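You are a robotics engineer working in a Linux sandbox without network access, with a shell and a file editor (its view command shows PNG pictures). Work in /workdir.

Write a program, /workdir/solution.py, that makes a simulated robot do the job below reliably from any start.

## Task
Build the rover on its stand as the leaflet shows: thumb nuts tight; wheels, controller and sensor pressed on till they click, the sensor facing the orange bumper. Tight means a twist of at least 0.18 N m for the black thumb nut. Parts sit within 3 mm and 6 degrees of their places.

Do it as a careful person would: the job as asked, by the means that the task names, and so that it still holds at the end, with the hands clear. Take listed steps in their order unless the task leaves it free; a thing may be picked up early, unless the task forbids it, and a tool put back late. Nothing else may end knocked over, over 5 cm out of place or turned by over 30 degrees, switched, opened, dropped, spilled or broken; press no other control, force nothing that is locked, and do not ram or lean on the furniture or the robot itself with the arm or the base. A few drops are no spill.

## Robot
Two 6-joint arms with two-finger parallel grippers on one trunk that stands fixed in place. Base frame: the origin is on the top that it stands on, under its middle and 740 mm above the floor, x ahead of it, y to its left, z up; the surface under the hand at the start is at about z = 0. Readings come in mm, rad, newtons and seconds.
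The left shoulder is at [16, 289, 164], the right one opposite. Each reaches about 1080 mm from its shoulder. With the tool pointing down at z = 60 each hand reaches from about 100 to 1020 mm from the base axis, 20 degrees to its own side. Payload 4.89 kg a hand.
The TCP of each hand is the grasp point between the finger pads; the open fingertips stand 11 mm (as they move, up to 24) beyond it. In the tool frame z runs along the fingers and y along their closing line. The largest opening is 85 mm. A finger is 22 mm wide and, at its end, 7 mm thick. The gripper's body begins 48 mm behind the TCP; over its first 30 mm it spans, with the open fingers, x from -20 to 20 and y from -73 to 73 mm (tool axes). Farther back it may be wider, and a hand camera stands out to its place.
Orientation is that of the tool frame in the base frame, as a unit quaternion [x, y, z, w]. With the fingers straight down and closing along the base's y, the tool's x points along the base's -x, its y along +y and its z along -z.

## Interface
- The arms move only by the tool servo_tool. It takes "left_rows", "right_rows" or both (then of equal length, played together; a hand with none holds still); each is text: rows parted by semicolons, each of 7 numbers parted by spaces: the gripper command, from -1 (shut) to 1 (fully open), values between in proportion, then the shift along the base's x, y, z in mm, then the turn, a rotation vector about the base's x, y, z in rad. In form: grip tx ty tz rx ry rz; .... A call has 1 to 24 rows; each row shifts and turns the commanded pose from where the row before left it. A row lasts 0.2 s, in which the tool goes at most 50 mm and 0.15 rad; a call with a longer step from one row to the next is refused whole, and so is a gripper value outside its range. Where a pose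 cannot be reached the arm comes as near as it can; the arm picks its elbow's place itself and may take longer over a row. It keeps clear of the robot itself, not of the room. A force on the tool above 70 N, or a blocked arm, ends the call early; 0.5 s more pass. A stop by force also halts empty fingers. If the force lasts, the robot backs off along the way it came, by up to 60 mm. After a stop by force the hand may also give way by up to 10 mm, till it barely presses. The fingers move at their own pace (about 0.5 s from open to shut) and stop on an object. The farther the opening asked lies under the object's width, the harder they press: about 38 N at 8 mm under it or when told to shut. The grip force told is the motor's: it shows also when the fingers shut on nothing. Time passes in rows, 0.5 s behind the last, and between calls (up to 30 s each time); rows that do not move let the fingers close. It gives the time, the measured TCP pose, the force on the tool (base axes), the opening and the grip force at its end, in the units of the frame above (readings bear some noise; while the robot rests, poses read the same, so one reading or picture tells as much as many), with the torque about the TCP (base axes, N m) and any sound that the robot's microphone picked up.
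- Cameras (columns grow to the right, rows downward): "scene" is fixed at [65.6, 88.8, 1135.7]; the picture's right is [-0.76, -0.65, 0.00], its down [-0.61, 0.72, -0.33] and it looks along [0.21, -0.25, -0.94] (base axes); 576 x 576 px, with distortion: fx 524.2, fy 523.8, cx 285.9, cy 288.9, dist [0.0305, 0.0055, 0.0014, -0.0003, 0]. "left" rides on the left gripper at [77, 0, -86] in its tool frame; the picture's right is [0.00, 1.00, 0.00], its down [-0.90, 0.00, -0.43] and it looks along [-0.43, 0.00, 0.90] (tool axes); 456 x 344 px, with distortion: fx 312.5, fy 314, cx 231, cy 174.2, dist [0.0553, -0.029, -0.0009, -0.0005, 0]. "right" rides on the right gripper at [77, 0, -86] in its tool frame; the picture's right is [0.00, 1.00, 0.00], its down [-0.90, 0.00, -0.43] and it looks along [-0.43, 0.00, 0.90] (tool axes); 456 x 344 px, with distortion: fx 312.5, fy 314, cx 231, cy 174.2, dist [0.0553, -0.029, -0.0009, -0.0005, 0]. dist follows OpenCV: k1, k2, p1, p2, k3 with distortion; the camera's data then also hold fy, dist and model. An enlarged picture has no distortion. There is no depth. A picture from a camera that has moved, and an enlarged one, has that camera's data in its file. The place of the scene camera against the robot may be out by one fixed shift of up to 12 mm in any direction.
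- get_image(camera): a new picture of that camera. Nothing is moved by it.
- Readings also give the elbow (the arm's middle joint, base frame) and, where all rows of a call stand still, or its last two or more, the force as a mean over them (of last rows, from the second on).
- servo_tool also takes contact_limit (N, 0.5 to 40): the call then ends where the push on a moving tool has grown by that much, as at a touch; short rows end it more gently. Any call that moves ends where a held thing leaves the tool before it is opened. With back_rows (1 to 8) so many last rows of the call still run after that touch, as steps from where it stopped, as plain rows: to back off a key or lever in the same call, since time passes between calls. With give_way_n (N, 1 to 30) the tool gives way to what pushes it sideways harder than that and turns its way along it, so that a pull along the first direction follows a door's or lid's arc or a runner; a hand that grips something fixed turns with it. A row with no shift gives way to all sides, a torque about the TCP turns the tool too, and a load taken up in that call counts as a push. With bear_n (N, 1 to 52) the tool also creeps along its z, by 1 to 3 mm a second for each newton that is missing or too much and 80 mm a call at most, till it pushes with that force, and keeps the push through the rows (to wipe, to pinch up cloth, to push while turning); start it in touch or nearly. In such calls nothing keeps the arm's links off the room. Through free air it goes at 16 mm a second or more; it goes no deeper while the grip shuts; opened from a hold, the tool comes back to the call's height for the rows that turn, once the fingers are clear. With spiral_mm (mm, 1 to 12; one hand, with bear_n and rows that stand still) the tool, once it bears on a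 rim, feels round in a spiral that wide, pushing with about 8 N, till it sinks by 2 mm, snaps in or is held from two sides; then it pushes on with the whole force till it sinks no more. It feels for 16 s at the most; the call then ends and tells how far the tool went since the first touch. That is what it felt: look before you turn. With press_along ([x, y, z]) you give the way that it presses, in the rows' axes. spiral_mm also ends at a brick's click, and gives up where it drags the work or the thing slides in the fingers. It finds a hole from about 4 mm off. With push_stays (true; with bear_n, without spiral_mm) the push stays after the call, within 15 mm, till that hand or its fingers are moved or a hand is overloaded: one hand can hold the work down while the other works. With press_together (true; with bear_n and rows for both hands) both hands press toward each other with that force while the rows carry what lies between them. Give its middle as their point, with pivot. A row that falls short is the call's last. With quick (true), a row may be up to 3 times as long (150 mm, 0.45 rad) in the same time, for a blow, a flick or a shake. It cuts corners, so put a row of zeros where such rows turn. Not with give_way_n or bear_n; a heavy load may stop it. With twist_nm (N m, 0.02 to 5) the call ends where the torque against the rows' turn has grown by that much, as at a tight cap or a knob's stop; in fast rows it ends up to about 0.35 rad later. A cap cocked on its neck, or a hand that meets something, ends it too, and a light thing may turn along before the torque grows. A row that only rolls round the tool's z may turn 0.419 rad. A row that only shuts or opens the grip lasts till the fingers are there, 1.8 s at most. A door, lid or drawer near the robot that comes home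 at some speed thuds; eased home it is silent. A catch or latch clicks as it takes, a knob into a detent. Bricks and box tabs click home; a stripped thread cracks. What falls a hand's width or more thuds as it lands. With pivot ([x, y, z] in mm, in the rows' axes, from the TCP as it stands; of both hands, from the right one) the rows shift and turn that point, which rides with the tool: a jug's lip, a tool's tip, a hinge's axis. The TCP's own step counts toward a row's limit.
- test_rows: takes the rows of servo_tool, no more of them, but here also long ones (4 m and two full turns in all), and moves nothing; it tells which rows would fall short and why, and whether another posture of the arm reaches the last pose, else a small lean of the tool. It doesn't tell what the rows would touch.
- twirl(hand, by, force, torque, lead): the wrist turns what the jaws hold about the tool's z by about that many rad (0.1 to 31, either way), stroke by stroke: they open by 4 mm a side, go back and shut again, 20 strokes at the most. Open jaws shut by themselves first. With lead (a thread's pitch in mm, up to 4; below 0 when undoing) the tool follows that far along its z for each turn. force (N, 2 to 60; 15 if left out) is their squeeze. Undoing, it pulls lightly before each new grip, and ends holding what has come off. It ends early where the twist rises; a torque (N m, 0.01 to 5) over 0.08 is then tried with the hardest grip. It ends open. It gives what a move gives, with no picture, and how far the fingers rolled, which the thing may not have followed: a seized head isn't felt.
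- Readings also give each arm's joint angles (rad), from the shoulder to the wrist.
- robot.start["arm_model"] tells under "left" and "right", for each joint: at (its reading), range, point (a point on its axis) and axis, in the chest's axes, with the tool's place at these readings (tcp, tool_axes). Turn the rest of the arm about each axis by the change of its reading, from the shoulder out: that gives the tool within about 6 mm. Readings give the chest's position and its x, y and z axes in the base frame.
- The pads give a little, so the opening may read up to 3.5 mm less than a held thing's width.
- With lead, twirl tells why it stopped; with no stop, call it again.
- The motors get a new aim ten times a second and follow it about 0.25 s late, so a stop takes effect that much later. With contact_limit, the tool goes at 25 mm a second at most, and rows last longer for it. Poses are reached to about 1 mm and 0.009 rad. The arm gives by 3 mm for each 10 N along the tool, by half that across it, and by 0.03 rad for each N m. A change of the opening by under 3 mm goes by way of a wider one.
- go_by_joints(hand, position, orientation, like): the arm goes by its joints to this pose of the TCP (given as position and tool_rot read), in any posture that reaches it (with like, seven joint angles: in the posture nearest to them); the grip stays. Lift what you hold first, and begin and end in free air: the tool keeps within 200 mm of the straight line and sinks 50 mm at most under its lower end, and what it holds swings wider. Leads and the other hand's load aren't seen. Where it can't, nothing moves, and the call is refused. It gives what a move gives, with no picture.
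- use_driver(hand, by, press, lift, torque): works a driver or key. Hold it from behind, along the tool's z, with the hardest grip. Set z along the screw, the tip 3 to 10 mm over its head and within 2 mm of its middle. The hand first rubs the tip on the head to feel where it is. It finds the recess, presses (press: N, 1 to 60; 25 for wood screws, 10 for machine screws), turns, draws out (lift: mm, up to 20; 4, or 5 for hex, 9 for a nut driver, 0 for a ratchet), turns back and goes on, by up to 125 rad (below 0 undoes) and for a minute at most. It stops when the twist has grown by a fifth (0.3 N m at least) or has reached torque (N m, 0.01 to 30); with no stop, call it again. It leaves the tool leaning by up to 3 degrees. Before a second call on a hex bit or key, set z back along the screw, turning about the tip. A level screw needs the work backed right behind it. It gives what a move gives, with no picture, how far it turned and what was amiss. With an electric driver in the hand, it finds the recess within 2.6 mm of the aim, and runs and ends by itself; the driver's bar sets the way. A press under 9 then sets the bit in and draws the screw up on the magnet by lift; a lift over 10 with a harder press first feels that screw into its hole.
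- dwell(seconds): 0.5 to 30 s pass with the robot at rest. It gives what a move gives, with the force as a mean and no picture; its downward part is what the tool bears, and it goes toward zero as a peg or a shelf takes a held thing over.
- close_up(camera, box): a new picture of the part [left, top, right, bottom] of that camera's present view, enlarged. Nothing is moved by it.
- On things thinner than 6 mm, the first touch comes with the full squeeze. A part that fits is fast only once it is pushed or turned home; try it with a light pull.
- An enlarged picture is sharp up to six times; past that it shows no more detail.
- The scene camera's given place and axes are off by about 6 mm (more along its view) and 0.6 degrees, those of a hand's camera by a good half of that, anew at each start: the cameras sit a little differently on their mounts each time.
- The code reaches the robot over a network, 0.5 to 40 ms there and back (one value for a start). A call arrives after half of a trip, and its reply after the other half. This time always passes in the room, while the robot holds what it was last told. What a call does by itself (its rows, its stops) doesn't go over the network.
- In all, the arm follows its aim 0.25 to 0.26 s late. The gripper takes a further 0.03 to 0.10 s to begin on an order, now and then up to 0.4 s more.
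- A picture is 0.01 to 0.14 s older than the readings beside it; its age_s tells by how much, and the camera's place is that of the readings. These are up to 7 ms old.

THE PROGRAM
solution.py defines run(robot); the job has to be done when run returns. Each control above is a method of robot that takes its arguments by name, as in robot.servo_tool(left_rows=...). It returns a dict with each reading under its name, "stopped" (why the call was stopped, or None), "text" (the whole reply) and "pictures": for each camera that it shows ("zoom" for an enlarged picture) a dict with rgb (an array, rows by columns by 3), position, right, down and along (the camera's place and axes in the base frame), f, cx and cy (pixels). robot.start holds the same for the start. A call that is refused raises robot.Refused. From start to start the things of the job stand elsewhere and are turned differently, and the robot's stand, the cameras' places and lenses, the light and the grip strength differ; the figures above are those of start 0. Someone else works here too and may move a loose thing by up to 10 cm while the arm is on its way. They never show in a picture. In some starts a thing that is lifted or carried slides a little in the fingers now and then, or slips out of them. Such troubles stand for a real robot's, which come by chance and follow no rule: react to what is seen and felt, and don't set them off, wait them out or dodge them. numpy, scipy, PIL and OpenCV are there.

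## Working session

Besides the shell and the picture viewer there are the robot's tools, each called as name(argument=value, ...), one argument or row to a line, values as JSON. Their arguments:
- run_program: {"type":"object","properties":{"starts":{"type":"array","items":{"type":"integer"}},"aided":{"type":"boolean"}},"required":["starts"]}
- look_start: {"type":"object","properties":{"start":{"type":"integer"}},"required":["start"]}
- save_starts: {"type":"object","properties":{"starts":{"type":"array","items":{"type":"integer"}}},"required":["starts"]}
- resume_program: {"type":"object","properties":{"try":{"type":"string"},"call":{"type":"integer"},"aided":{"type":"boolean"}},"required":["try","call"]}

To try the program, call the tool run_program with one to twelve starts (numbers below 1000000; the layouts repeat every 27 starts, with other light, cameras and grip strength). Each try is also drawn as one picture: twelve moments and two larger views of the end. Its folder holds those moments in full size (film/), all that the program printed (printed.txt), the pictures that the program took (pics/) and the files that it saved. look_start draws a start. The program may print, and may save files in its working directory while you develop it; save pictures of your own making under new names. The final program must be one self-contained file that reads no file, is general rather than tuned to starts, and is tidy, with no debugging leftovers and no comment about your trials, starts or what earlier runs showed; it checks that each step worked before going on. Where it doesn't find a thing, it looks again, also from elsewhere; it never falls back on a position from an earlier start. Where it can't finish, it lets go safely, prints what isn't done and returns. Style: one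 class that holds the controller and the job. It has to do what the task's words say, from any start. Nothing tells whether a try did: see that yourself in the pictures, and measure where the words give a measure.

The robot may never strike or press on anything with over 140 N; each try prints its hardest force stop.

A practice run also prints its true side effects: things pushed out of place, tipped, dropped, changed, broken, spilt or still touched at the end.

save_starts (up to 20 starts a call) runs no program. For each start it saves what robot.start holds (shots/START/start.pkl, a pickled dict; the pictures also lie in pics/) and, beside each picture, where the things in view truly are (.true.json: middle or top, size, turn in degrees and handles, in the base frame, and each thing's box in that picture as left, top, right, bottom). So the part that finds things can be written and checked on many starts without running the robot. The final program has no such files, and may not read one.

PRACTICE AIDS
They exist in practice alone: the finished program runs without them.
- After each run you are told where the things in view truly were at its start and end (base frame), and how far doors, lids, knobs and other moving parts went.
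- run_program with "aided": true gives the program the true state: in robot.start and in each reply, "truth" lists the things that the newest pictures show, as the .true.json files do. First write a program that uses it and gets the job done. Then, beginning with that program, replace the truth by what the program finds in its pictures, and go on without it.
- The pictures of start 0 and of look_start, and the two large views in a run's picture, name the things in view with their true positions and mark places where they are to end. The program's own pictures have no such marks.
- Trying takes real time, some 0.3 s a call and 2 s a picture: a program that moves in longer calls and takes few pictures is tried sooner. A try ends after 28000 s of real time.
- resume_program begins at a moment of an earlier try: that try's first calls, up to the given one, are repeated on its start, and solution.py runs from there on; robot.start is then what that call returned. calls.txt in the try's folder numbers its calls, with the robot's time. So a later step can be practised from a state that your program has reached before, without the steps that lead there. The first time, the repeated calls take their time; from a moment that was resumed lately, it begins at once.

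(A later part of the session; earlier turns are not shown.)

View /workdir/tmp/a.png

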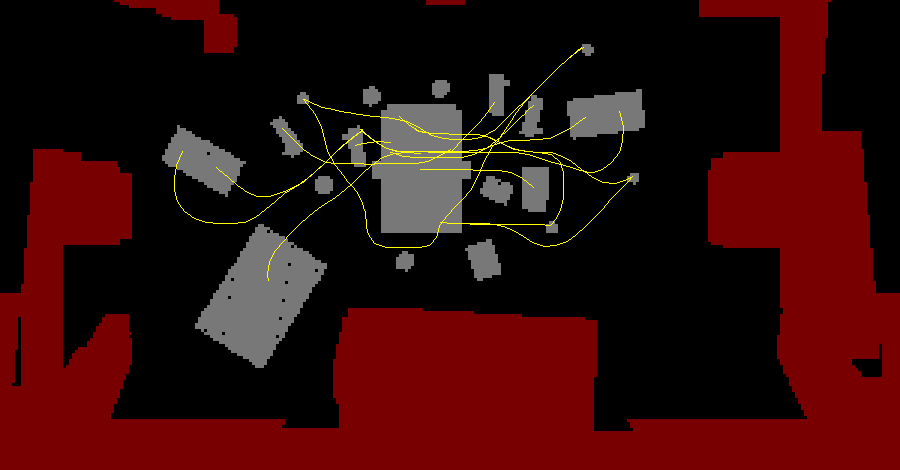

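```bash
cd /workdir && ls && cat build.sh && wc -l src/*.py && cat solution.py && cat dev.py
```

```text
__pycache__
ba.py
build.sh
dev.py
dims1.py
dims2.py
dims3.py
dv.py
ed.py
eng.py
geo.py
mont.py
pics
rover.py
runs
shots
solution.py
src
start0
t1.py
t2.py
t3.py
t4.py
t5.py
t6.py
t7.py
t8.py
tmp
v1.py
xcal.py
xlib.py
#!/bin/sh
cd /workdir && cat src/*.py > rover.py
  198 src/a_head.py
  199 src/b_kit.py
  230 src/c_vision.py
  485 src/d_ctrl.py
  386 src/e_job.py
 1498 total
import sys
sys.path.insert(0,'/workdir')
from dev import *
def run(robot):
    b=Dev(robot); ok=b.survey(); b.save('survey')
    for k,step in enumerate(b.steps[:4]):
        for seat in step:
            plan=b.plan_for(seat)
            if not plan:
                parts=[p for p in b.parts if p.kind==seat.kind and p.seat is None]
                part=max(parts,key=lambda p:p.pose[2,:3]@seat.where[2,:3])
                plan=b.plan_regrasp(part,seat)
                if not plan or not b.pick(plan): print('FAIL',seat.name); return
                b.lay_down(plan); plan=b.plan_for(seat)
            if not plan or not b.pick(plan): print('FAIL',seat.name); return
            h=plan.hand; end=b.hover(plan,seat)
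            b.move(h,shifted(b.aim[h],plan.way*(seat.entry+2.5+3)),3,contact_limit=12)
            b.state(h,'in'); b.log('   depth left',(end[:3,3]-b.read_pose(h)[:3,3])@plan.way)
            b.release(plan); plan.part.seat=seat; plan.part.quality=1; seat.part=plan.part
            b.set_fingers(h,OPEN)
            w=b.chassis@seat.where; v=b.among_things(b.picture(h,carry(w,SKINS[seat.kind])),plan.part)
            b.trace('seat',v,seat.kind,fit_pose([v],SHAPES[seat.kind],w,(1,1,1,1,1,1)),w)
        b.save('step%d'%k)
    print('cpu',time.process_time()); print('\n'*3000)
from dv import *
from rover import *
import time, os
class Dev(RoverBuilder):
    count=0
    def log(s,*a): print('[%.0f]'%s.reading['time_s'],*a,flush=True)
    def snap(s,view,items,text):
        s.count+=1; cv2.imwrite('o%03d.jpg'%s.count,overlay(view,items,1,'%d %s'%(s.count,text))); return s.count
    def trace(s,tag,view,kind,fit,guess):
        n=s.snap(view,[(SHAPES[kind] if isinstance(kind,str) else kind,fit.pose)],tag)
        A=view.tool[:3,:3] if tag=='grip' else np.eye(3)
        s.log(' ',tag,'o%d'%n,'a%.2f s%.2f'%(fit.agreement,fit.shown),(fit.pose[:3,3]-guess[:3,3])@A,turn_between(guess,fit.pose)@A)
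    def trace_miss(s,goal,tool): pass
    def trace_locate(s,views,kind,fit):
        n=[s.snap(v,[(SHAPES[kind],fit.pose)],'locate') for v in views]; s.log('  locate',kind,'o%d'%n[0],show(fit.pose),'up',fit.pose[2,:3],'a%.2f s%.2f'%fit[1:])
        pickle.dump((views,kind,fit),open('loc%d.pkl'%n[0],'wb'))
    def search(s,kind,near=None):
        s.log('SEARCH',kind,near); return super().search(kind,near)
    def fill(s,seat):
        r=super().fill(seat); s.log('DONE' if r else 'FAILED',seat.name); return r
    def add_part(s,kind,fit):
        if fit.pose is not None: s.log('  found',kind,fit.pose[:3,3].round(1),round(quality(fit),2))
        super().add_part(kind,fit)
    def calibrate(s,h):
        r=super().calibrate(h); s.log('cal',h,r,show(s.correction[h]),show(s.chassis)); return r
    def first_reachable(s,plans):
        p=super().first_reachable(plans)
        if p:
            a,b=p.part.pose@p.hold,p.target@p.hold
            s.log('PLAN',p.part.kind,p.hand,'cost %.1f'%p.cost,'from',p.part.pose[:3,3].round(),'lean %.0f %.0f roll %.0f %.0f'%(angle(a[:3,2],-Z),angle(b[:3,2],-Z),s.roll(p.hand,a),s.roll(p.hand,b)),'tcp',p.hold[:3,3].round(1),'w',p.width,p.opening,p.release)
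        return p
    def trace_state(s,plan,tag,seated): s.state(plan.hand,'%s gap %.1f'%(tag,s.gap(plan,seated)))
    def state(s,h,tag=''):
        r=s.reading; s.log('  ',tag,carry(inverse(s.chassis),r[h+'_position']).round(1),'F',r[h+'_force'],'T',r[h+'_torque'],'o',r[h+'_opening'],r[h+'_gripper_force'])
    def save(s,name):
        d={k:v for k,v in s.__dict__.items() if k!='robot'}; d['reading']={k:v for k,v in s.reading.items() if k not in('pictures','truth')}
        pickle.dump(d,open(name+'.pkl','wb')); s.log('SAVED',name,'call',s.robot.n)
    def load(s,f):
        s.__dict__.update(pickle.load(open(f,'rb')))
    def __init__(s,robot,state=None):
        s.robot=Counted(robot)
        if state: s.load(state)
        else: RoverBuilder.__init__(s,s.robot)
class Counted:
    def __init__(s,r): s.r=r; s.n=0; s.start=r.start; s.Refused=r.Refused
    def __getattr__(s,k):
        f=getattr(s.r,k)
        def g(**a):
            s.n+=1; r=f(**a)
            if k=='test_rows' and 'fall short' in r['text']: print('   test:',[l for l in r['text'].split('\n') if 'fall short' in l][0][:200])
            elif r.get('stopped'): print('   #%d stop:'%s.n,r['stopped'][:110])
            snd=[l for l in r.get('text','').split('\n') if any(w in l.lower() for w in('sound','heard','click','thud'))]
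            if snd: print('   #%d'%s.n,snd)
            return r
        return g
```

```bash
cd /workdir && cat src/a_head.py src/b_kit.py
```

```text
"""Builds the rover kit on its stand with two arms and their hand cameras.

Lengths are in mm. A pose is a 4 x 4 matrix. Every part is modelled as a few boxes and rods;
the same model serves to find the part in pictures and to keep the hands clear of it.
"""
import re
from collections import namedtuple
from functools import lru_cache
from itertools import islice, product
from types import SimpleNamespace

import cv2
import numpy as np
from scipy import ndimage, sparse
from scipy.optimize import least_squares
from scipy.sparse.csgraph import dijkstra
from scipy.spatial.transform import Rotation

Solid = namedtuple("Solid", "round frame half bevel paint")
View = namedtuple("View", "hand rgb camera f cx cy tool blockers")
Fit = namedtuple("Fit", "pose agreement shown")
Match = namedtuple("Match", "evidence share pose")
X, Y, Z = np.eye(3)
SIDES = (-1, 1)


# ---------------------------------------------------------------- poses and solids

def pose(position=(0, 0, 0), turn=(0, 0, 0)):
    """The pose at a position, turned by a rotation vector in degrees."""
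    matrix = np.eye(4)
    matrix[:3, :3] = Rotation.from_rotvec(np.radians(turn)).as_matrix()
    matrix[:3, 3] = position
    return matrix


def axes(y, z, position=(0, 0, 0)):
    """The pose with the given y and z axes."""
    matrix = np.eye(4)
    matrix[:3] = np.column_stack([np.cross(y, z), y, z, position])
    return matrix


def inverse(matrix):
    return np.linalg.inv(matrix)


def carry(matrix, points):
    return np.asarray(points, float) @ matrix[:3, :3].T + matrix[:3, 3]


def shifted(matrix, shift):
    return pose(shift) @ matrix


def turned(matrix, turn):
    """The pose turned about its own origin by a rotation vector in base axes, in degrees."""
    return pose(matrix[:3, 3], turn) @ pose(-matrix[:3, 3]) @ matrix


def turn_between(start, end):
    return np.degrees(Rotation.from_matrix(end[:3, :3] @ start[:3, :3].T).as_rotvec())


def length(vectors):
    return np.linalg.norm(vectors, axis=-1)


def unit(vectors):
    return vectors / np.maximum(length(vectors), 1e-12)[..., None]


def angle(a, b):
    return np.degrees(np.arccos(np.clip(np.dot(a, b), -1, 1)))


def swing(a, b):
    """The least turn that takes the direction a to b."""
    axis = np.cross(a, b)
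    if length(axis) < 1e-6:
        axis = np.cross(a, Y if abs(a[1]) < 0.9 else X)
    return unit(axis) * angle(a, b)


def wrap(degrees):
    return (degrees + 180) % 360 - 180


def from_segment(points, start, end):
    way = end - start
    share = np.clip(((points - start) * way).sum(-1) / (way * way).sum(-1), 0, 1)
    return length(points - start - share[..., None] * way)


def heading(degrees):
    return np.array([np.cos(np.radians(degrees)), np.sin(np.radians(degrees)), 0])


def box(centre, size, paint=None, bevel=0.0):
    return Solid(False, pose(centre), np.array(size) / 2, bevel, paint)


def rod(centre, axis, diameter, height, paint=None, bevel=0.0):
    return Solid(True, pose(centre, swing(Z, axis)), np.array([diameter, diameter, height]) / 2, bevel, paint)


def placed(shape, matrix):
    return [solid._replace(frame=matrix @ solid.frame) for solid in shape]


def distance(solid, points):
    """The signed distance of points from a solid."""
    local = (points - solid.frame[:3, 3]) @ solid.frame[:3, :3]
    if solid.round:
        excess = np.stack([np.hypot(local[..., 0], local[..., 1]), abs(local[..., 2])], -1) - solid.half[1:]
    else:
        excess = abs(local) - solid.half
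    return length(np.maximum(excess, 0)) + np.minimum(excess.max(-1), 0)


def skin(shape, gap):
    """Points on the surfaces of a shape, at most gap apart."""
    points = []
    for solid in shape:
        counts = np.ceil(2 * solid.half / gap).astype(int) + 1
        grid = np.stack(np.meshgrid(*[np.linspace(-1, 1, n) for n in counts]), -1).reshape(-1, 3)
        grid = grid[abs(grid).max(1) > 0.999]
        if solid.round:
            grid[:, :2] = unit(grid[:, :2]) * abs(grid[:, :2]).max(1)[:, None]
        points.append(carry(solid.frame, grid * solid.half))
    return np.concatenate(points)


def depths(shape, eye, directions):
    """How far each ray goes till it meets each solid; infinite where it misses."""
    result = []
    for solid in shape:
        start = (eye - solid.frame[:3, 3]) @ solid.frame[:3, :3]
        way = directions @ solid.frame[:3, :3]
        way[abs(way) < 1e-9] = 1e-9
        half = solid.half - 0.3 * solid.bevel
        middle, spread = -start / way, half / abs(way)
        enter, leave = middle - spread, middle + spread
        if solid.round:
            a, b = (way[:, :2] ** 2).sum(1), way[:, :2] @ start[:2]
            root = b * b - a * (start[:2] @ start[:2] - half[0] ** 2)
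            chord = np.sqrt(np.maximum(root, 0))
            enter = np.maximum((-b - chord) / a, enter[:, 2])
            leave = np.where(root > 0, np.minimum((-b + chord) / a, leave[:, 2]), -1)
        else:
            enter, leave = enter.max(1), leave.min(1)
        result.append(np.where((enter <= leave) & (enter > 0), enter, np.inf))
    return np.array(result).reshape(len(shape), len(directions))


def silhouette(solid, eye, gap):
    """Points on the outline of a solid as seen from the eye, with the outward normals there."""
    eye = carry(inverse(solid.frame), eye)
    half = np.maximum(solid.half - solid.bevel, 0)
    pieces = [np.zeros((0, 9))]

    def straight(corner, axis):
        count = int(2 * (half @ axis) / gap)
        spots = (corner + np.outer((2 * np.arange(count) + 1) / max(count, 1) - 1, axis)) * half
        pieces.append(np.c_[spots, np.tile(np.r_[axis, corner], (count, 1))])

    if solid.round:
        around = np.linspace(0, 2 * np.pi, max(12, int(2 * np.pi * half[0] / gap)), endpoint=False)
        ring = np.c_[np.cos(around), np.sin(around), 0 * around]
        for side in SIDES:
            rim = ring[(ring @ eye > half[0]) != (side * eye[2] > half[2])] + side * Z
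            pieces.append(np.c_[rim * half, np.cross(Z, rim), rim])
            if length(eye[:2]) > half[0]:
                tangent = np.arctan2(eye[1], eye[0]) + side * np.arccos(half[0] / length(eye[:2]))
                straight(heading(np.degrees(tangent)), Z)
    else:
        for (u, v, axis), a, b in product(((X, Y, Z), (Y, Z, X), (Z, X, Y)), SIDES, SIDES):
            if (a * eye @ u > half @ u) != (b * eye @ v > half @ v):
                straight(a * u + b * v, axis)
    points, along, outward = np.split(np.concatenate(pieces), 3, axis=1)
    normals = unit(np.cross(along, points - eye))
    normals *= np.where((normals * outward).sum(1) < 0, -1, 1)[:, None]
    return carry(solid.frame, points + solid.bevel * normals), normals @ solid.frame[:3, :3].T


def visible_outline(shape, eye, gap, blockers=()):
    """The outline points of a shape that have another paint behind them, and which are not blocked."""
    pieces = [silhouette(solid, eye, gap) if solid.paint else (np.zeros((0, 3)),) * 2 for solid in shape]
    owner = np.repeat(np.arange(len(shape)), [len(piece[0]) for piece in pieces])
    points, normals = map(np.concatenate, zip(*pieces))
    sight = points + 0.15 * normals - eye
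    met = depths(shape, eye, unit(sight))
    met[owner, np.arange(len(owner))] = np.inf
    paints = np.array([str(solid.paint) for solid in shape])
    blends = np.isfinite(met.min(0)) & (paints[met.argmin(0)] == paints[owner])
    keep = (met.min(0) > length(sight) - 0.3) & ~blends
    blocked = depths(blockers, eye, unit(sight[keep])).min(0, initial=np.inf) < length(sight[keep]) - 0.3
    return points[keep], normals[keep], ~blocked

# ---------------------------------------------------------------- the kit

PLATE_HEIGHT = 44.0
CORNERS = list(product(SIDES, SIDES))
STUDS = [np.array([89.0 * a, 34.0 * b, 0]) for a, b in CORNERS]

# The chassis' frame lies in the middle of the plate's top, with x pointing away from the bumper.
CHASSIS = [box((0, 0, -2), (200, 130, 4), "plate"), box((-104.6, 0, 3), (8.6, 110, 13.5), "orange", 2.5)]
for a, b in CORNERS:
    CHASSIS += [
        box((4.7 * a, 28.5 * b, 0), (2, 45, 0.1), "copper"), box((17 * a, 50.6 * b, 0), (26, 2, 0.1), "copper"),
        rod((89 * a, 34 * b, 16), Z, 6, 32, "steel", 0.7),
        box((28.5 * a, 20.6 * b, 3.5), (13, 3, 7)), box((36.1 * a, 11 * b, 3.5), (3, 22, 7)),
        box((61 * a, 39 * b, 6.5), (36, 3, 13)), box((79.1 * a, 50.5 * b, 6.5), (3, 26, 13)),
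        box((50.5 * a, 62.1 * b, 5), (15, 3, 10)), box((11.6 * a, 50.6 * b, 3.5), (3, 15, 7))]
STAND = [box((0, 0, -24), (150, 50, 40)), box((0, 0, -41), (24, 160, 6))]
RACK = [box((0, 0, 3), (60, 60, 6))] + [box((20 * side, 0, 9), (4, 60, 6)) for side in SIDES]

# The frame of each part lies in the middle of its main body.
SHAPES = {
    "chassis": CHASSIS,
    "battery": [box((0, 0, 0), (68, 37, 19), "blue", 3), box((0, 0, 9.5), (50, 28, 0.1), "white")],
    "motor": [box((13, 0, 0), (37, 19, 22), "yellow", 1.6), rod((-15.5, 0, 0), X, 18.7, 20, "steel"),
              rod((-28.5, 0, 0), X, 18.3, 6, "black", 0.5), rod((20.5, 14.85, 0), Y, 5.2, 10.7, "white")],
    "spacer": [rod((0, 0, 0), Z, 15, 23, "grey")]
    + [rod((0, 0, 11.5 * side), Z, size, thick, paint) for side in SIDES
       for size, thick, paint in ((15, 0.1, "white"), (7, 0.2, "hole"))],
    "deck": [box((0, 0, 0), (200, 130, 4), "brown"), box((0, 0, 2), (200, 130, 0.1), "wood"),
             box((-27, 0, 22), (22, 22, 40), "black", 1.5), box((-27, 0, 46), (10, 10, 8), "grey")]
    + [rod(stud + 2 * Z, Z, 7.5, 0.2, "hole") for stud in STUDS]
    + [box((36, 30.1 * side, 5), (47.2, 3, 6), "black") for side in SIDES]
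    + [box((36 + 22.1 * a, 24 * b, 5), (3, 9, 6), "black") for a, b in CORNERS],
    "nut": [rod((0, 0, 3.75), Z, 26, 10.5, "black", 0.8), rod((0, 0, -5.25), Z, 16, 7.5, "black"),
            rod((0, 0, 9), Z, 9, 0.1, "brass"), rod((0, 0, 9), Z, 6.6, 0.2, "hole")],
    "wheel": [rod((0, 0, 0), Z, 56, 18, "black", 3), rod((0, 0, 0), Z, 44, 18.1, "red"),
              rod((0, 0, -11), Z, 11, 4, "red")],
    "controller": [box((0, 0, 0), (56, 40, 17), "green", 1), box((0, 2.6, 8.5), (15.4, 15.4, 0.1), "black")],
    "sensor": [box((0, 0, 0), (22, 46, 28), "teal", 1)]
    + [rod((15.2, 12.5 * side, 3), X, 16, 8.4, "steel", 0.8) for side in SIDES],
}

# ups: the part's axes that point up as it usually lies. marks: the paints by which it is spotted and
# the radius of that patch. round: it is the same all round its z axis.
Kind = namedtuple("Kind", "count ups marks radius round")
KINDS = {
    "chassis": Kind(1, [Z], ["orange"], 10, False),
    "deck": Kind(1, [Z], ["wood"], 60, False),
    "battery": Kind(1, [Z], ["blue"], 30, False),
    "motor": Kind(4, [Z, -Z], ["yellow"], 15, False),
    "sensor": Kind(1, [Z], ["teal"], 18, False),
    "controller": Kind(1, [Z], ["green"], 26, False),
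    "wheel": Kind(4, [X], ["black", "red"], 24, True),
    "nut": Kind(4, [Z], ["black"], 14, True),
    "spacer": Kind(4, [Z], ["white"], 8, True),
}
SKINS = {kind: skin(shape, 5) for kind, shape in SHAPES.items()}

# Pictures are balanced so that the mat has this colour. A paint is a range of log(red / green),
# of log(blue / green) and of log brightness, and the weight of its evidence.
MAT_COLOUR = np.array([90.0, 108.0, 78.0])
PAINTS = {
    "mat": (-0.24, -0.08, -0.38, -0.22, 3.5, 5.2, 1),
    "plate": (0.02, 0.15, -0.2, -0.04, 3.1, 4.8, 0.5),
    "orange": (0.42, 0.8, -1.8, -0.6, 3.6, 5.2, 2),
    "copper": (0.1, 0.4, -0.5, -0.25, 3.7, 5.5, 1),
    "steel": (-0.1, 0.14, -0.33, -0.04, 3.3, 5.6, 0.5),
    "blue": (-0.9, -0.15, 0.15, 0.7, 3.2, 5.0, 1.5),
    "white": (0.03, 0.17, -0.25, -0.05, 4.7, 5.6, 1.5),
    "grey": (-0.08, 0.12, -0.34, -0.05, 3.7, 5.2, 0.5),
    "yellow": (0.08, 0.33, -1.8, -0.75, 3.4, 5.2, 1.5),
    "black": (-0.03, 0.25, -0.4, 0.0, 2.0, 4.15, 1),
    "hole": (-0.2, 0.9, -1.5, 0.0, 2.0, 4.4, 0.5),
    "brass": (0.1, 0.32, -0.85, -0.45, 4.0, 5.4, 3),
    "wood": (0.25, 0.38, -0.65, -0.38, 4.2, 5.4, 1),
    "brown": (0.2, 0.6, -1.0, -0.25, 2.5, 4.8, 0.5),
    "red": (0.45, 1.8, -0.7, 0.05, 2.5, 4.8, 1.5),
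    "green": (-1.1, -0.3, -0.8, -0.3, 3.0, 4.9, 1.5),
    "teal": (-1.0, -0.35, -0.17, 0.08, 3.2, 5.1, 1.5),
}

# Where a part can be held: the point between the pads, their closing line and the width there.
GRIPS = {
    "battery": [((0, 0, 0), Y, 37), ((0, 0, 0), X, 68), ((0, 0, 0), Z, 19)],
    "motor": [((0, 0, 0), X, 63), ((13, -4, 0), Z, 22)]
    + [((-17, 0, 0), np.roll(heading(a), 1), 18.7) for a in (0, 20, 90, 160)],
    "spacer": [((0, 0, 0), heading(a), 15) for a in range(0, 180, 15)],
    "deck": [((-27, 0, 18), X, 22), ((-27, 0, 18), Y, 22)],
    "nut": [((0, 0, 3), heading(a), 26) for a in range(0, 180, 15)],
    "wheel": [((0, 0, 3.5), heading(a), 56) for a in range(0, 180, 15)],
    "controller": [((0, 0, 0), Y, 40), ((0, 0, 0), X, 56), ((0, 0, 0), Z, 17)],
    "sensor": [((0, 0, 2), Y, 46), ((0, 0, 0), Z, 28)],
}
# How far the fingertips may go past that point, the firmest hold first.
GRIP_DEPTHS = {"wheel": (12, 7), "sensor": (8, 4, 0)}
USUAL_DEPTHS = (6, 2, -2)
# The axes that can point up when a part is laid down on the mat.
ALL_AXES = [X, Y, Z, -X, -Y, -Z]
STABLE_UPS = {"battery": ALL_AXES, "motor": [Z, -Z, Y], "spacer": [Z, -Z], "deck": [Z], "nut": [Z, -Z, X],
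              "wheel": [X, Z], "controller": ALL_AXES, "sensor": [Z, -Z, X, Y, -Y]}


def seat(name, kind, where, way=-Z, entry=8.0):
    """A part's place on the chassis; it goes in along way and is guided over the last entry mm."""
    return SimpleNamespace(name=name, kind=kind, where=where, way=way, entry=entry, part=None)


def leaflet():
    """The leaflet's steps, each as a list of seats."""
    corners = [("rear" if a > 0 else "front") + (" right" if b > 0 else " left") for a, b in CORNERS]
    return [
        [seat("battery", "battery", pose(9.5 * Z), entry=7)],
        [seat(f"{name} motor", "motor", axes(b * Y, a * b * Z, (45.5 * a, 50.55 * b, 11)), entry=13)
         for name, (a, b) in zip(corners, CORNERS)],
        [seat(f"{name} spacer", "spacer", pose(stud + 11.5 * Z), entry=32) for name, stud in zip(corners, STUDS)],
        [seat("deck", "deck", pose(25 * Z), entry=9)],
        [seat(f"{name} thumb nut", "nut", pose(stud + 36 * Z), entry=5) for name, stud in zip(corners, STUDS)],
        [seat(f"{name} wheel", "wheel", axes(b * Z, b * Y, (66 * a, 75 * b, 11)), -b * Y, 9)
         for name, (a, b) in zip(corners, CORNERS)],
        [seat("controller", "controller", pose((36, 0, 35.5), 90 * Z), entry=6)],
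        [seat("sensor", "sensor", pose((-27, 0, 81), 180 * Z), entry=8)],
    ]


def same_poses(kind, where):
    """The poses in which a part looks and fits as it does in the given one."""
    spins = range(0, 360, 15) if KINDS[kind].round else (0, 180) if kind in ("battery", "controller") else (0,)
    flips = (0, 180) if kind == "spacer" else (0,)
    return [where @ pose(turn=flip * X) @ pose(turn=spin * Z) for flip in flips for spin in spins]


# ---------------------------------------------------------------- the hands

HANDS = {"left": 1, "right": -1}
OPEN = 85.0
SHOULDER_HEIGHT, WRIST_OFFSET, WRIST_LINK, WRIST_LENGTH = 164.0, 133.0, 100.0, 242.0
HAND_BALLS = [((0, 0, -60), 55), ((0, 0, -150), 55), ((0, 0, -242), 50), ((77, 0, -100), 25),
              ((0, 50, -20), 15), ((0, -50, -20), 15)]
DOWN = axes(Y, -Z)
CAMERA_MOUNT = axes(unit(np.array([-0.9027, 0, -0.4303])), unit(np.array([-0.4303, 0, 0.9027])), (77, 0, -86))


def fingertip(opening):
    """How far the fingertips stand beyond the TCP."""
    return np.interp(opening, (0, 20, 40, 62, 85), (24, 23.7, 22.3, 18.4, 11))


def fingers(opening):
    tip, half = fingertip(opening), opening / 2
    return [box((0, side * y, tip - back), size) for side in SIDES for y, back, size in (
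        (half + 3.75, 19, (22, 7.5, 38)), (half + 9, 26, (14, 8, 24)),
        (half + 14, 48, (28, 28, 22)), (36, 73, (40, 72, 28)))]


@lru_cache(maxsize=None)
def hand_points(opening):
    """Points on the fingers, the gripper's body, the camera and the wrist."""
    shape = fingers(opening)
    body = [rod((0, 0, -175), Z, 90, 220), box((72, 0, -100), (66, 50, 46))]
    return np.concatenate([skin(shape[0::4] + shape[1::4], 4), skin(shape[2::4] + shape[3::4], 10), skin(body, 18)])


@lru_cache(maxsize=None)
def grasps(kind):
    """All ways to hold a part: the tool's pose in the part's frame, the width and a cost."""
    result = []
    for (centre, closing, width), side, slant in product(GRIPS[kind], SIDES, range(0, 360, 15)):
        approach = carry(pose(turn=slant * closing), X if abs(closing[2]) > 0.01 else Z)
        for rank, depth in enumerate(GRIP_DEPTHS.get(kind, USUAL_DEPTHS)):
            tool = axes(side * closing, approach, centre + (depth - fingertip(width)) * approach)
            result.append(SimpleNamespace(tool=tool, width=width, cost=0.8 * rank))
    return result


def pointing(yaw, pitch=0.0, position=(0, 0, 0)):
    """A tool pose with the fingers down; a pitch of 25 degrees makes the camera look straight down."""
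    return pose(position, yaw * Z) @ DOWN @ pose(turn=pitch * Y)


def aimed(target, reach, yaw, pitch):
    """The tool pose from which the camera looks at a point from the given distance."""
    tool = pointing(yaw, pitch)
    return shifted(tool, target - carry(tool @ CAMERA_MOUNT, reach * Z))


def backed(tool, by):
    return tool @ pose(-by * Z)


def distance_to(points, solids):
    """The least distance of the points from the solids, where that is under 8 mm."""
    least = 8.0
    low, high = points.min(0), points.max(0)
    for solid in solids:
        centre, extent = solid.frame[:3, 3], abs(solid.frame[:3, :3]) @ solid.half + 8
        if (centre + extent > low).all() and (centre - extent < high).all():
            near = points[(abs(points - centre) < extent).all(1)]
            least = distance(solid, near).min(initial=least)
    return least
```

```bash
cd /workdir && cat src/c_vision.py
```

```text
# ---------------------------------------------------------------- pictures

def project(view, points):
    local = carry(inverse(view.camera), points)
    return local[..., :2] / np.maximum(local[..., 2:], 1e-3) * view.f + (view.cx, view.cy)


def rays(view, pixels):
    flat = (np.asarray(pixels, float) - (view.cx, view.cy)) / view.f
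    return unit(np.concatenate([flat, np.ones_like(flat[..., :1])], -1) @ view.camera[:3, :3].T)


def on_level(view, pixels, height):
    way = rays(view, pixels)
    return view.camera[:3, 3] + way * ((height - view.camera[2, 3]) / way[..., 2:])


def sample(image, pixels):
    """The image's values at a 2-D array of pixels; NaN outside it."""
    return cv2.remap(image.astype(np.float32), pixels.astype(np.float32), None, cv2.INTER_LINEAR,
                     borderMode=cv2.BORDER_CONSTANT, borderValue=(np.nan,) * 4)


def find_edges(view, shape, where, reach):
    """Looks for a shape's outline within reach (mm) of where it should be.

    Gives the outline's points in the shape's frame, for each the plane through the eye in which
    its edge was seen (normal and offset), the number of points in sight and the number of all.
    """
    eye, back = view.camera[:3, 3], inverse(where)
    pixel = length(eye - where[:3, 3]) / view.f
    local, normals, clear = visible_outline(shape, carry(back, eye), max(0.8, 5 * pixel), placed(view.blockers, back))
    local, normals = local[clear], normals[clear]
    if not len(local):
        return local, local, np.zeros(0), 0, len(clear)
    points, normals = carry(where, local), normals @ where[:3, :3].T
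    spots = project(view, points)
    across = unit(project(view, points + normals) - spots)
    span = max(2.0, reach / pixel)
    steps = np.arange(-span - 3, span + 3.01, 0.5)
    profiles = sample(view.rgb, spots[:, None] + steps[:, None] * across[:, None])
    inside = np.isfinite(profiles).all((1, 2))
    profiles = np.nan_to_num(profiles)
    slope = length(ndimage.gaussian_filter1d(profiles, 1.6, axis=1, order=1))
    peaks = (slope >= np.roll(slope, 1, 1)) & (slope >= np.roll(slope, -1, 1)) & (abs(steps) < span)
    merit = peaks * slope / (ndimage.gaussian_filter1d(profiles.mean(2), 4, axis=1) + 20)
    merit *= np.exp(-0.5 * (steps / span) ** 2)
    rows, best = np.arange(len(spots)), np.clip(merit.argmax(1), 1, len(steps) - 2)
    before, at, after = (slope[rows, best + k] for k in (-1, 0, 1))
    offset = steps[best] + np.clip(0.25 * (before - after) / np.minimum(before - 2 * at + after, -1e-9), -1, 1)
    edges = spots + offset[:, None] * across
    planes = unit(np.cross(rays(view, edges + across[:, ::-1] * (-1, 1)), rays(view, edges)))
    found = inside & (merit[rows, best] > 0.02)
    return local[found], planes[found], planes[found] @ eye, int(inside.sum()), len(clear)


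def fit_pose(views, shape, guess, slack, reaches=(3, 2, 1.2, 0.8), slack_axes=np.eye(3)):
    """Fits a pose to the edges in the views; tells what share of the outline is in sight and agrees.

    slack says how far the pose may leave the guess: three shifts (mm) and three turns (degrees).
    """
    change, where = np.zeros(6), guess
    for reach in reaches:
        found = [find_edges(view, shape, where, reach) for view in views]
        local, planes, offsets = (np.concatenate([each[k] for each in found]) for k in range(3))
        if len(local) < 8:
            return Fit(guess, 0.0, 0.0)
        for _ in range(4):
            points = carry(where, local)
            misfit = (points * planes).sum(1) - offsets
            weights = 1 / (1 + (4 * misfit / reach) ** 2) / (0.3 * reach) ** 2 * min(1, 100 / len(local))
            lever = np.radians(np.cross(points - where[:3, 3], planes))
            slopes = np.c_[planes @ slack_axes, lever @ slack_axes]
            stiffness = 1 / np.square(slack)
            change -= np.linalg.solve(slopes.T * weights @ slopes + np.diag(stiffness),
                                      slopes.T @ (weights * misfit) + stiffness * change)
            where = shifted(turned(guess, slack_axes @ change[3:]), slack_axes @ change[:3])
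    pixel = max(length(view.camera[:3, 3] - where[:3, 3]) / view.f for view in views)
    in_sight, total = (sum(each[k] for each in found) for k in (3, 4))
    return Fit(where, (abs(misfit) < max(0.45, 0.7 * pixel)).sum() / in_sight, in_sight / total)


def fit_camera(views, guesses):
    """Finds how a hand's camera truly sits on its mount from several views of the chassis.

    guesses hold the chassis' pose as each view alone shows it. Gives the correction of the
    camera's pose, the chassis' pose and the median misfit of the edges.
    """
    def unpack(values):
        return pose(values[:3], values[3:6]), shifted(turned(level, values[9] * Z), values[6:9])

    def misfits(values):
        correction, chassis = unpack(values)
        each = [(carry(inverse(view.camera @ correction) @ chassis, local) * planes).sum(1)
                for view, (local, planes) in zip(views, found)]
        return np.concatenate(each + [0.02 * values])

    level = turned(guesses[0], swing(guesses[0][:3, 2], Z))
    values, seen, wheres = np.zeros(10), views, guesses
    for reach in (1.5, 2, 1, 0.8):
        found = [find_edges(view, CHASSIS, where, reach) for view, where in zip(seen, wheres)]
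        found = [(each[0], each[1] @ view.camera[:3, :3]) for view, each in zip(seen, found)]
        result = least_squares(misfits, values, loss="soft_l1" if seen is views else "cauchy", f_scale=reach / 4)
        values = result.x
        correction, chassis = unpack(values)
        seen, wheres = [view._replace(camera=view.camera @ correction) for view in views], [chassis] * len(views)
    return correction, chassis, np.median(abs(result.fun))


def tones(rgb):
    logs = np.log(rgb + 8)
    return np.stack([logs[..., 0] - logs[..., 1], logs[..., 2] - logs[..., 1], logs.mean(-1)], -1)


def likeness(tone, paint):
    """How well each pixel fits a paint, from 0 to 1."""
    low, high = np.reshape(PAINTS[paint][:6], (3, 2)).T
    excess = np.maximum(np.maximum(low - tone, tone - high), 0) / (0.06, 0.06, 0.15)
    return np.nan_to_num(np.exp(-(excess ** 2).sum(-1)))


def pixel_grid(columns, rows):
    return np.stack(np.meshgrid(columns, rows), -1).astype(float)


def cover(view, solids):
    """The mask of the pixels that the solids take up."""
    mask = np.zeros(view.rgb.shape[:2], np.uint8)
    for solid in solids:
        points = skin([solid], solid.half[0] / 1.5 if solid.round else 2 * solid.half.max())
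        points = points[(points - view.camera[:3, 3]) @ view.camera[:3, 2] > 5]
        if len(points) > 2:
            cv2.fillConvexPoly(mask, cv2.convexHull(project(view, points).clip(-9999, 9999).astype(np.int32)), 1)
    return cv2.dilate(mask, np.ones((5, 5), np.uint8)) > 0


def spot_marks(view, kind, hidden):
    """The pixels at which a patch of the kind's paints and size stands out, the clearest first."""
    tone = tones(cv2.blur(view.rgb, (2, 2)))
    patch = np.max([likeness(tone, paint) for paint in KINDS[kind].marks], 0) * ~hidden
    size = KINDS[kind].radius * view.f / length(on_level(view, (view.cx, view.cy), 20) - view.camera[:3, 3])
    response = cv2.GaussianBlur(patch, (0, 0), 0.7 * size) - cv2.GaussianBlur(patch, (0, 0), 1.4 * size)
    peaks = (response == ndimage.maximum_filter(response, int(3 * size) + 1)) & (response > 0.07)
    return np.argwhere(peaks)[np.argsort(-response[peaks])][:, ::-1]


def resting(kind, up, yaw=0.0, floor=0.0):
    """The pose of a part that lies at the origin with the given axis pointing up."""
    turn = pose(turn=yaw * Z) @ pose(turn=swing(up, Z))
    return shifted(turn, (floor - carry(turn, SKINS[kind])[:, 2].min()) * Z)


def match(view, kind, pixel, postures, reach):
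    """Tries postures of a part within reach (mm) of a pixel against the picture's colours.

    Gives for each of them its evidence, the share that this is of a full fit, and its best pose.
    """
    shape = [solid for solid in SHAPES[kind] if solid.paint and solid.half[:2].max() > 2.5]
    eye, radius = view.camera[:3, 3], length(SKINS[kind]).max()
    scale = view.f / ((on_level(view, pixel, postures[0][2, 3]) - eye) @ view.camera[:3, 2])
    stride, inner = 1.2 * radius * scale / 20, np.arange(-20, 21)
    margin = int(reach * scale / stride) + 1
    outer = np.arange(-20 - margin, 21 + margin)
    tone = tones(sample(cv2.GaussianBlur(view.rgb, (0, 0), max(0.4, 0.3 * stride)),
                        pixel + stride * pixel_grid(outer, outer)))
    seen = np.isfinite(tone[..., 0])
    seen &= sample(cover(view, view.blockers), pixel + stride * pixel_grid(outer, outer)) < 0.5
    mat = likeness(tone, "mat")
    paints = np.array([solid.paint for solid in shape])
    fits = {paint: likeness(tone, paint) for paint in set(paints)}
    evidence = {paint: (seen * (PAINTS[paint][6] * (2 * fit - 1) - mat * (1 - fit))).astype(np.float32)
                for paint, fit in fits.items()}
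    sight = rays(view, pixel + stride * pixel_grid(inner, inner)).reshape(-1, 3)
    results = []
    for posture in postures:
        met = depths(placed(shape, shifted(posture, on_level(view, pixel, posture[2, 3]) * (1, 1, 0))), eye, sight)
        shown = np.where(np.isfinite(met.min(0)), paints[met.argmin(0)], "").reshape(len(inner), -1)
        total = sum(cv2.matchTemplate(evidence[paint], (shown == paint).astype(np.float32), cv2.TM_CCORR)
                    for paint in evidence)
        full = sum(PAINTS[paint][6] * (shown == paint).sum() for paint in evidence)
        best = np.array(np.unravel_index(total.argmax(), total.shape)[::-1]) - margin
        spot = on_level(view, pixel + stride * best, posture[2, 3])
        results.append(Match(total.max(), total.max() / full, shifted(posture, spot * (1, 1, 0))))
    return results


def best_matches(view, kind, pixel, postures, reach):
    return sorted(match(view, kind, pixel, postures, reach), key=lambda each: -each.evidence)


def quality(fit):
    """How well a part was seen, from 0 to 1."""
    return fit.agreement * min(1.0, fit.shown / 0.6)


def locate(views, kind, point):
    """Finds a part near a point in several views, whichever way it lies."""
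    def judge(turns, centre, reach):
        postures = [shifted(turn, centre[2] * Z) for turn in turns]
        matches = [match(view, kind, project(view, centre), postures, reach) for view in views]
        ranked = sorted(zip(turns, zip(*matches)), key=lambda pair: -sum(each.evidence for each in pair[1]))
        return [(turn, meeting_point([each.pose[:3, 3] for each in found])) for turn, found in ranked[:40]]

    def meeting_point(seen):
        eyes = np.array([view.camera[:3, 3] for view in views])
        ways = unit(np.array(seen) - eyes)
        across = np.eye(3) - ways[:, :, None] * ways[:, None]
        return np.linalg.solve(across.sum(0) + 1e-3 * np.eye(3), (across @ eyes[..., None]).sum(0)[:, 0] + 1e-3 * point)

    def apart(a, b):
        return angle(a[:3, 2], b[:3, 2]) if KINDS[kind].round else length(turn_between(a, b))

    if KINDS[kind].round:
        ups = [np.roll(heading(tilt), 2) for tilt in range(0, 181, 30)]
    else:
        ups = [unit(np.array(up)) for up in product((-1.0, 0, 1), repeat=3) if 0 < np.count_nonzero(up) < 3]
    leads = []
    for turn, centre in judge([pose(turn=yaw * Z) @ pose(turn=swing(up, Z)) for up in ups
                               for yaw in range(0, 360, 20)], point, 30):
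        if len(leads) < 6 and all(apart(turn, other) > 35 for other, _ in leads):
            leads.append((turn, centre))
    fits = []
    for turn, centre in leads:
        for size in (14, 7):
            nudges = [pose(turn=size * np.array(nudge)) for nudge in product((-1, 0, 1), repeat=3)]
            turn, centre = judge([nudge @ turn for nudge in nudges], centre, 8)[0]
        fits.append(fit_pose(views, SHAPES[kind], shifted(turn, centre), (4, 4, 4, 8, 8, 8), (5, 3, 2, 1.5, 1, 0.8)))
    return max(fits, key=quality)
```

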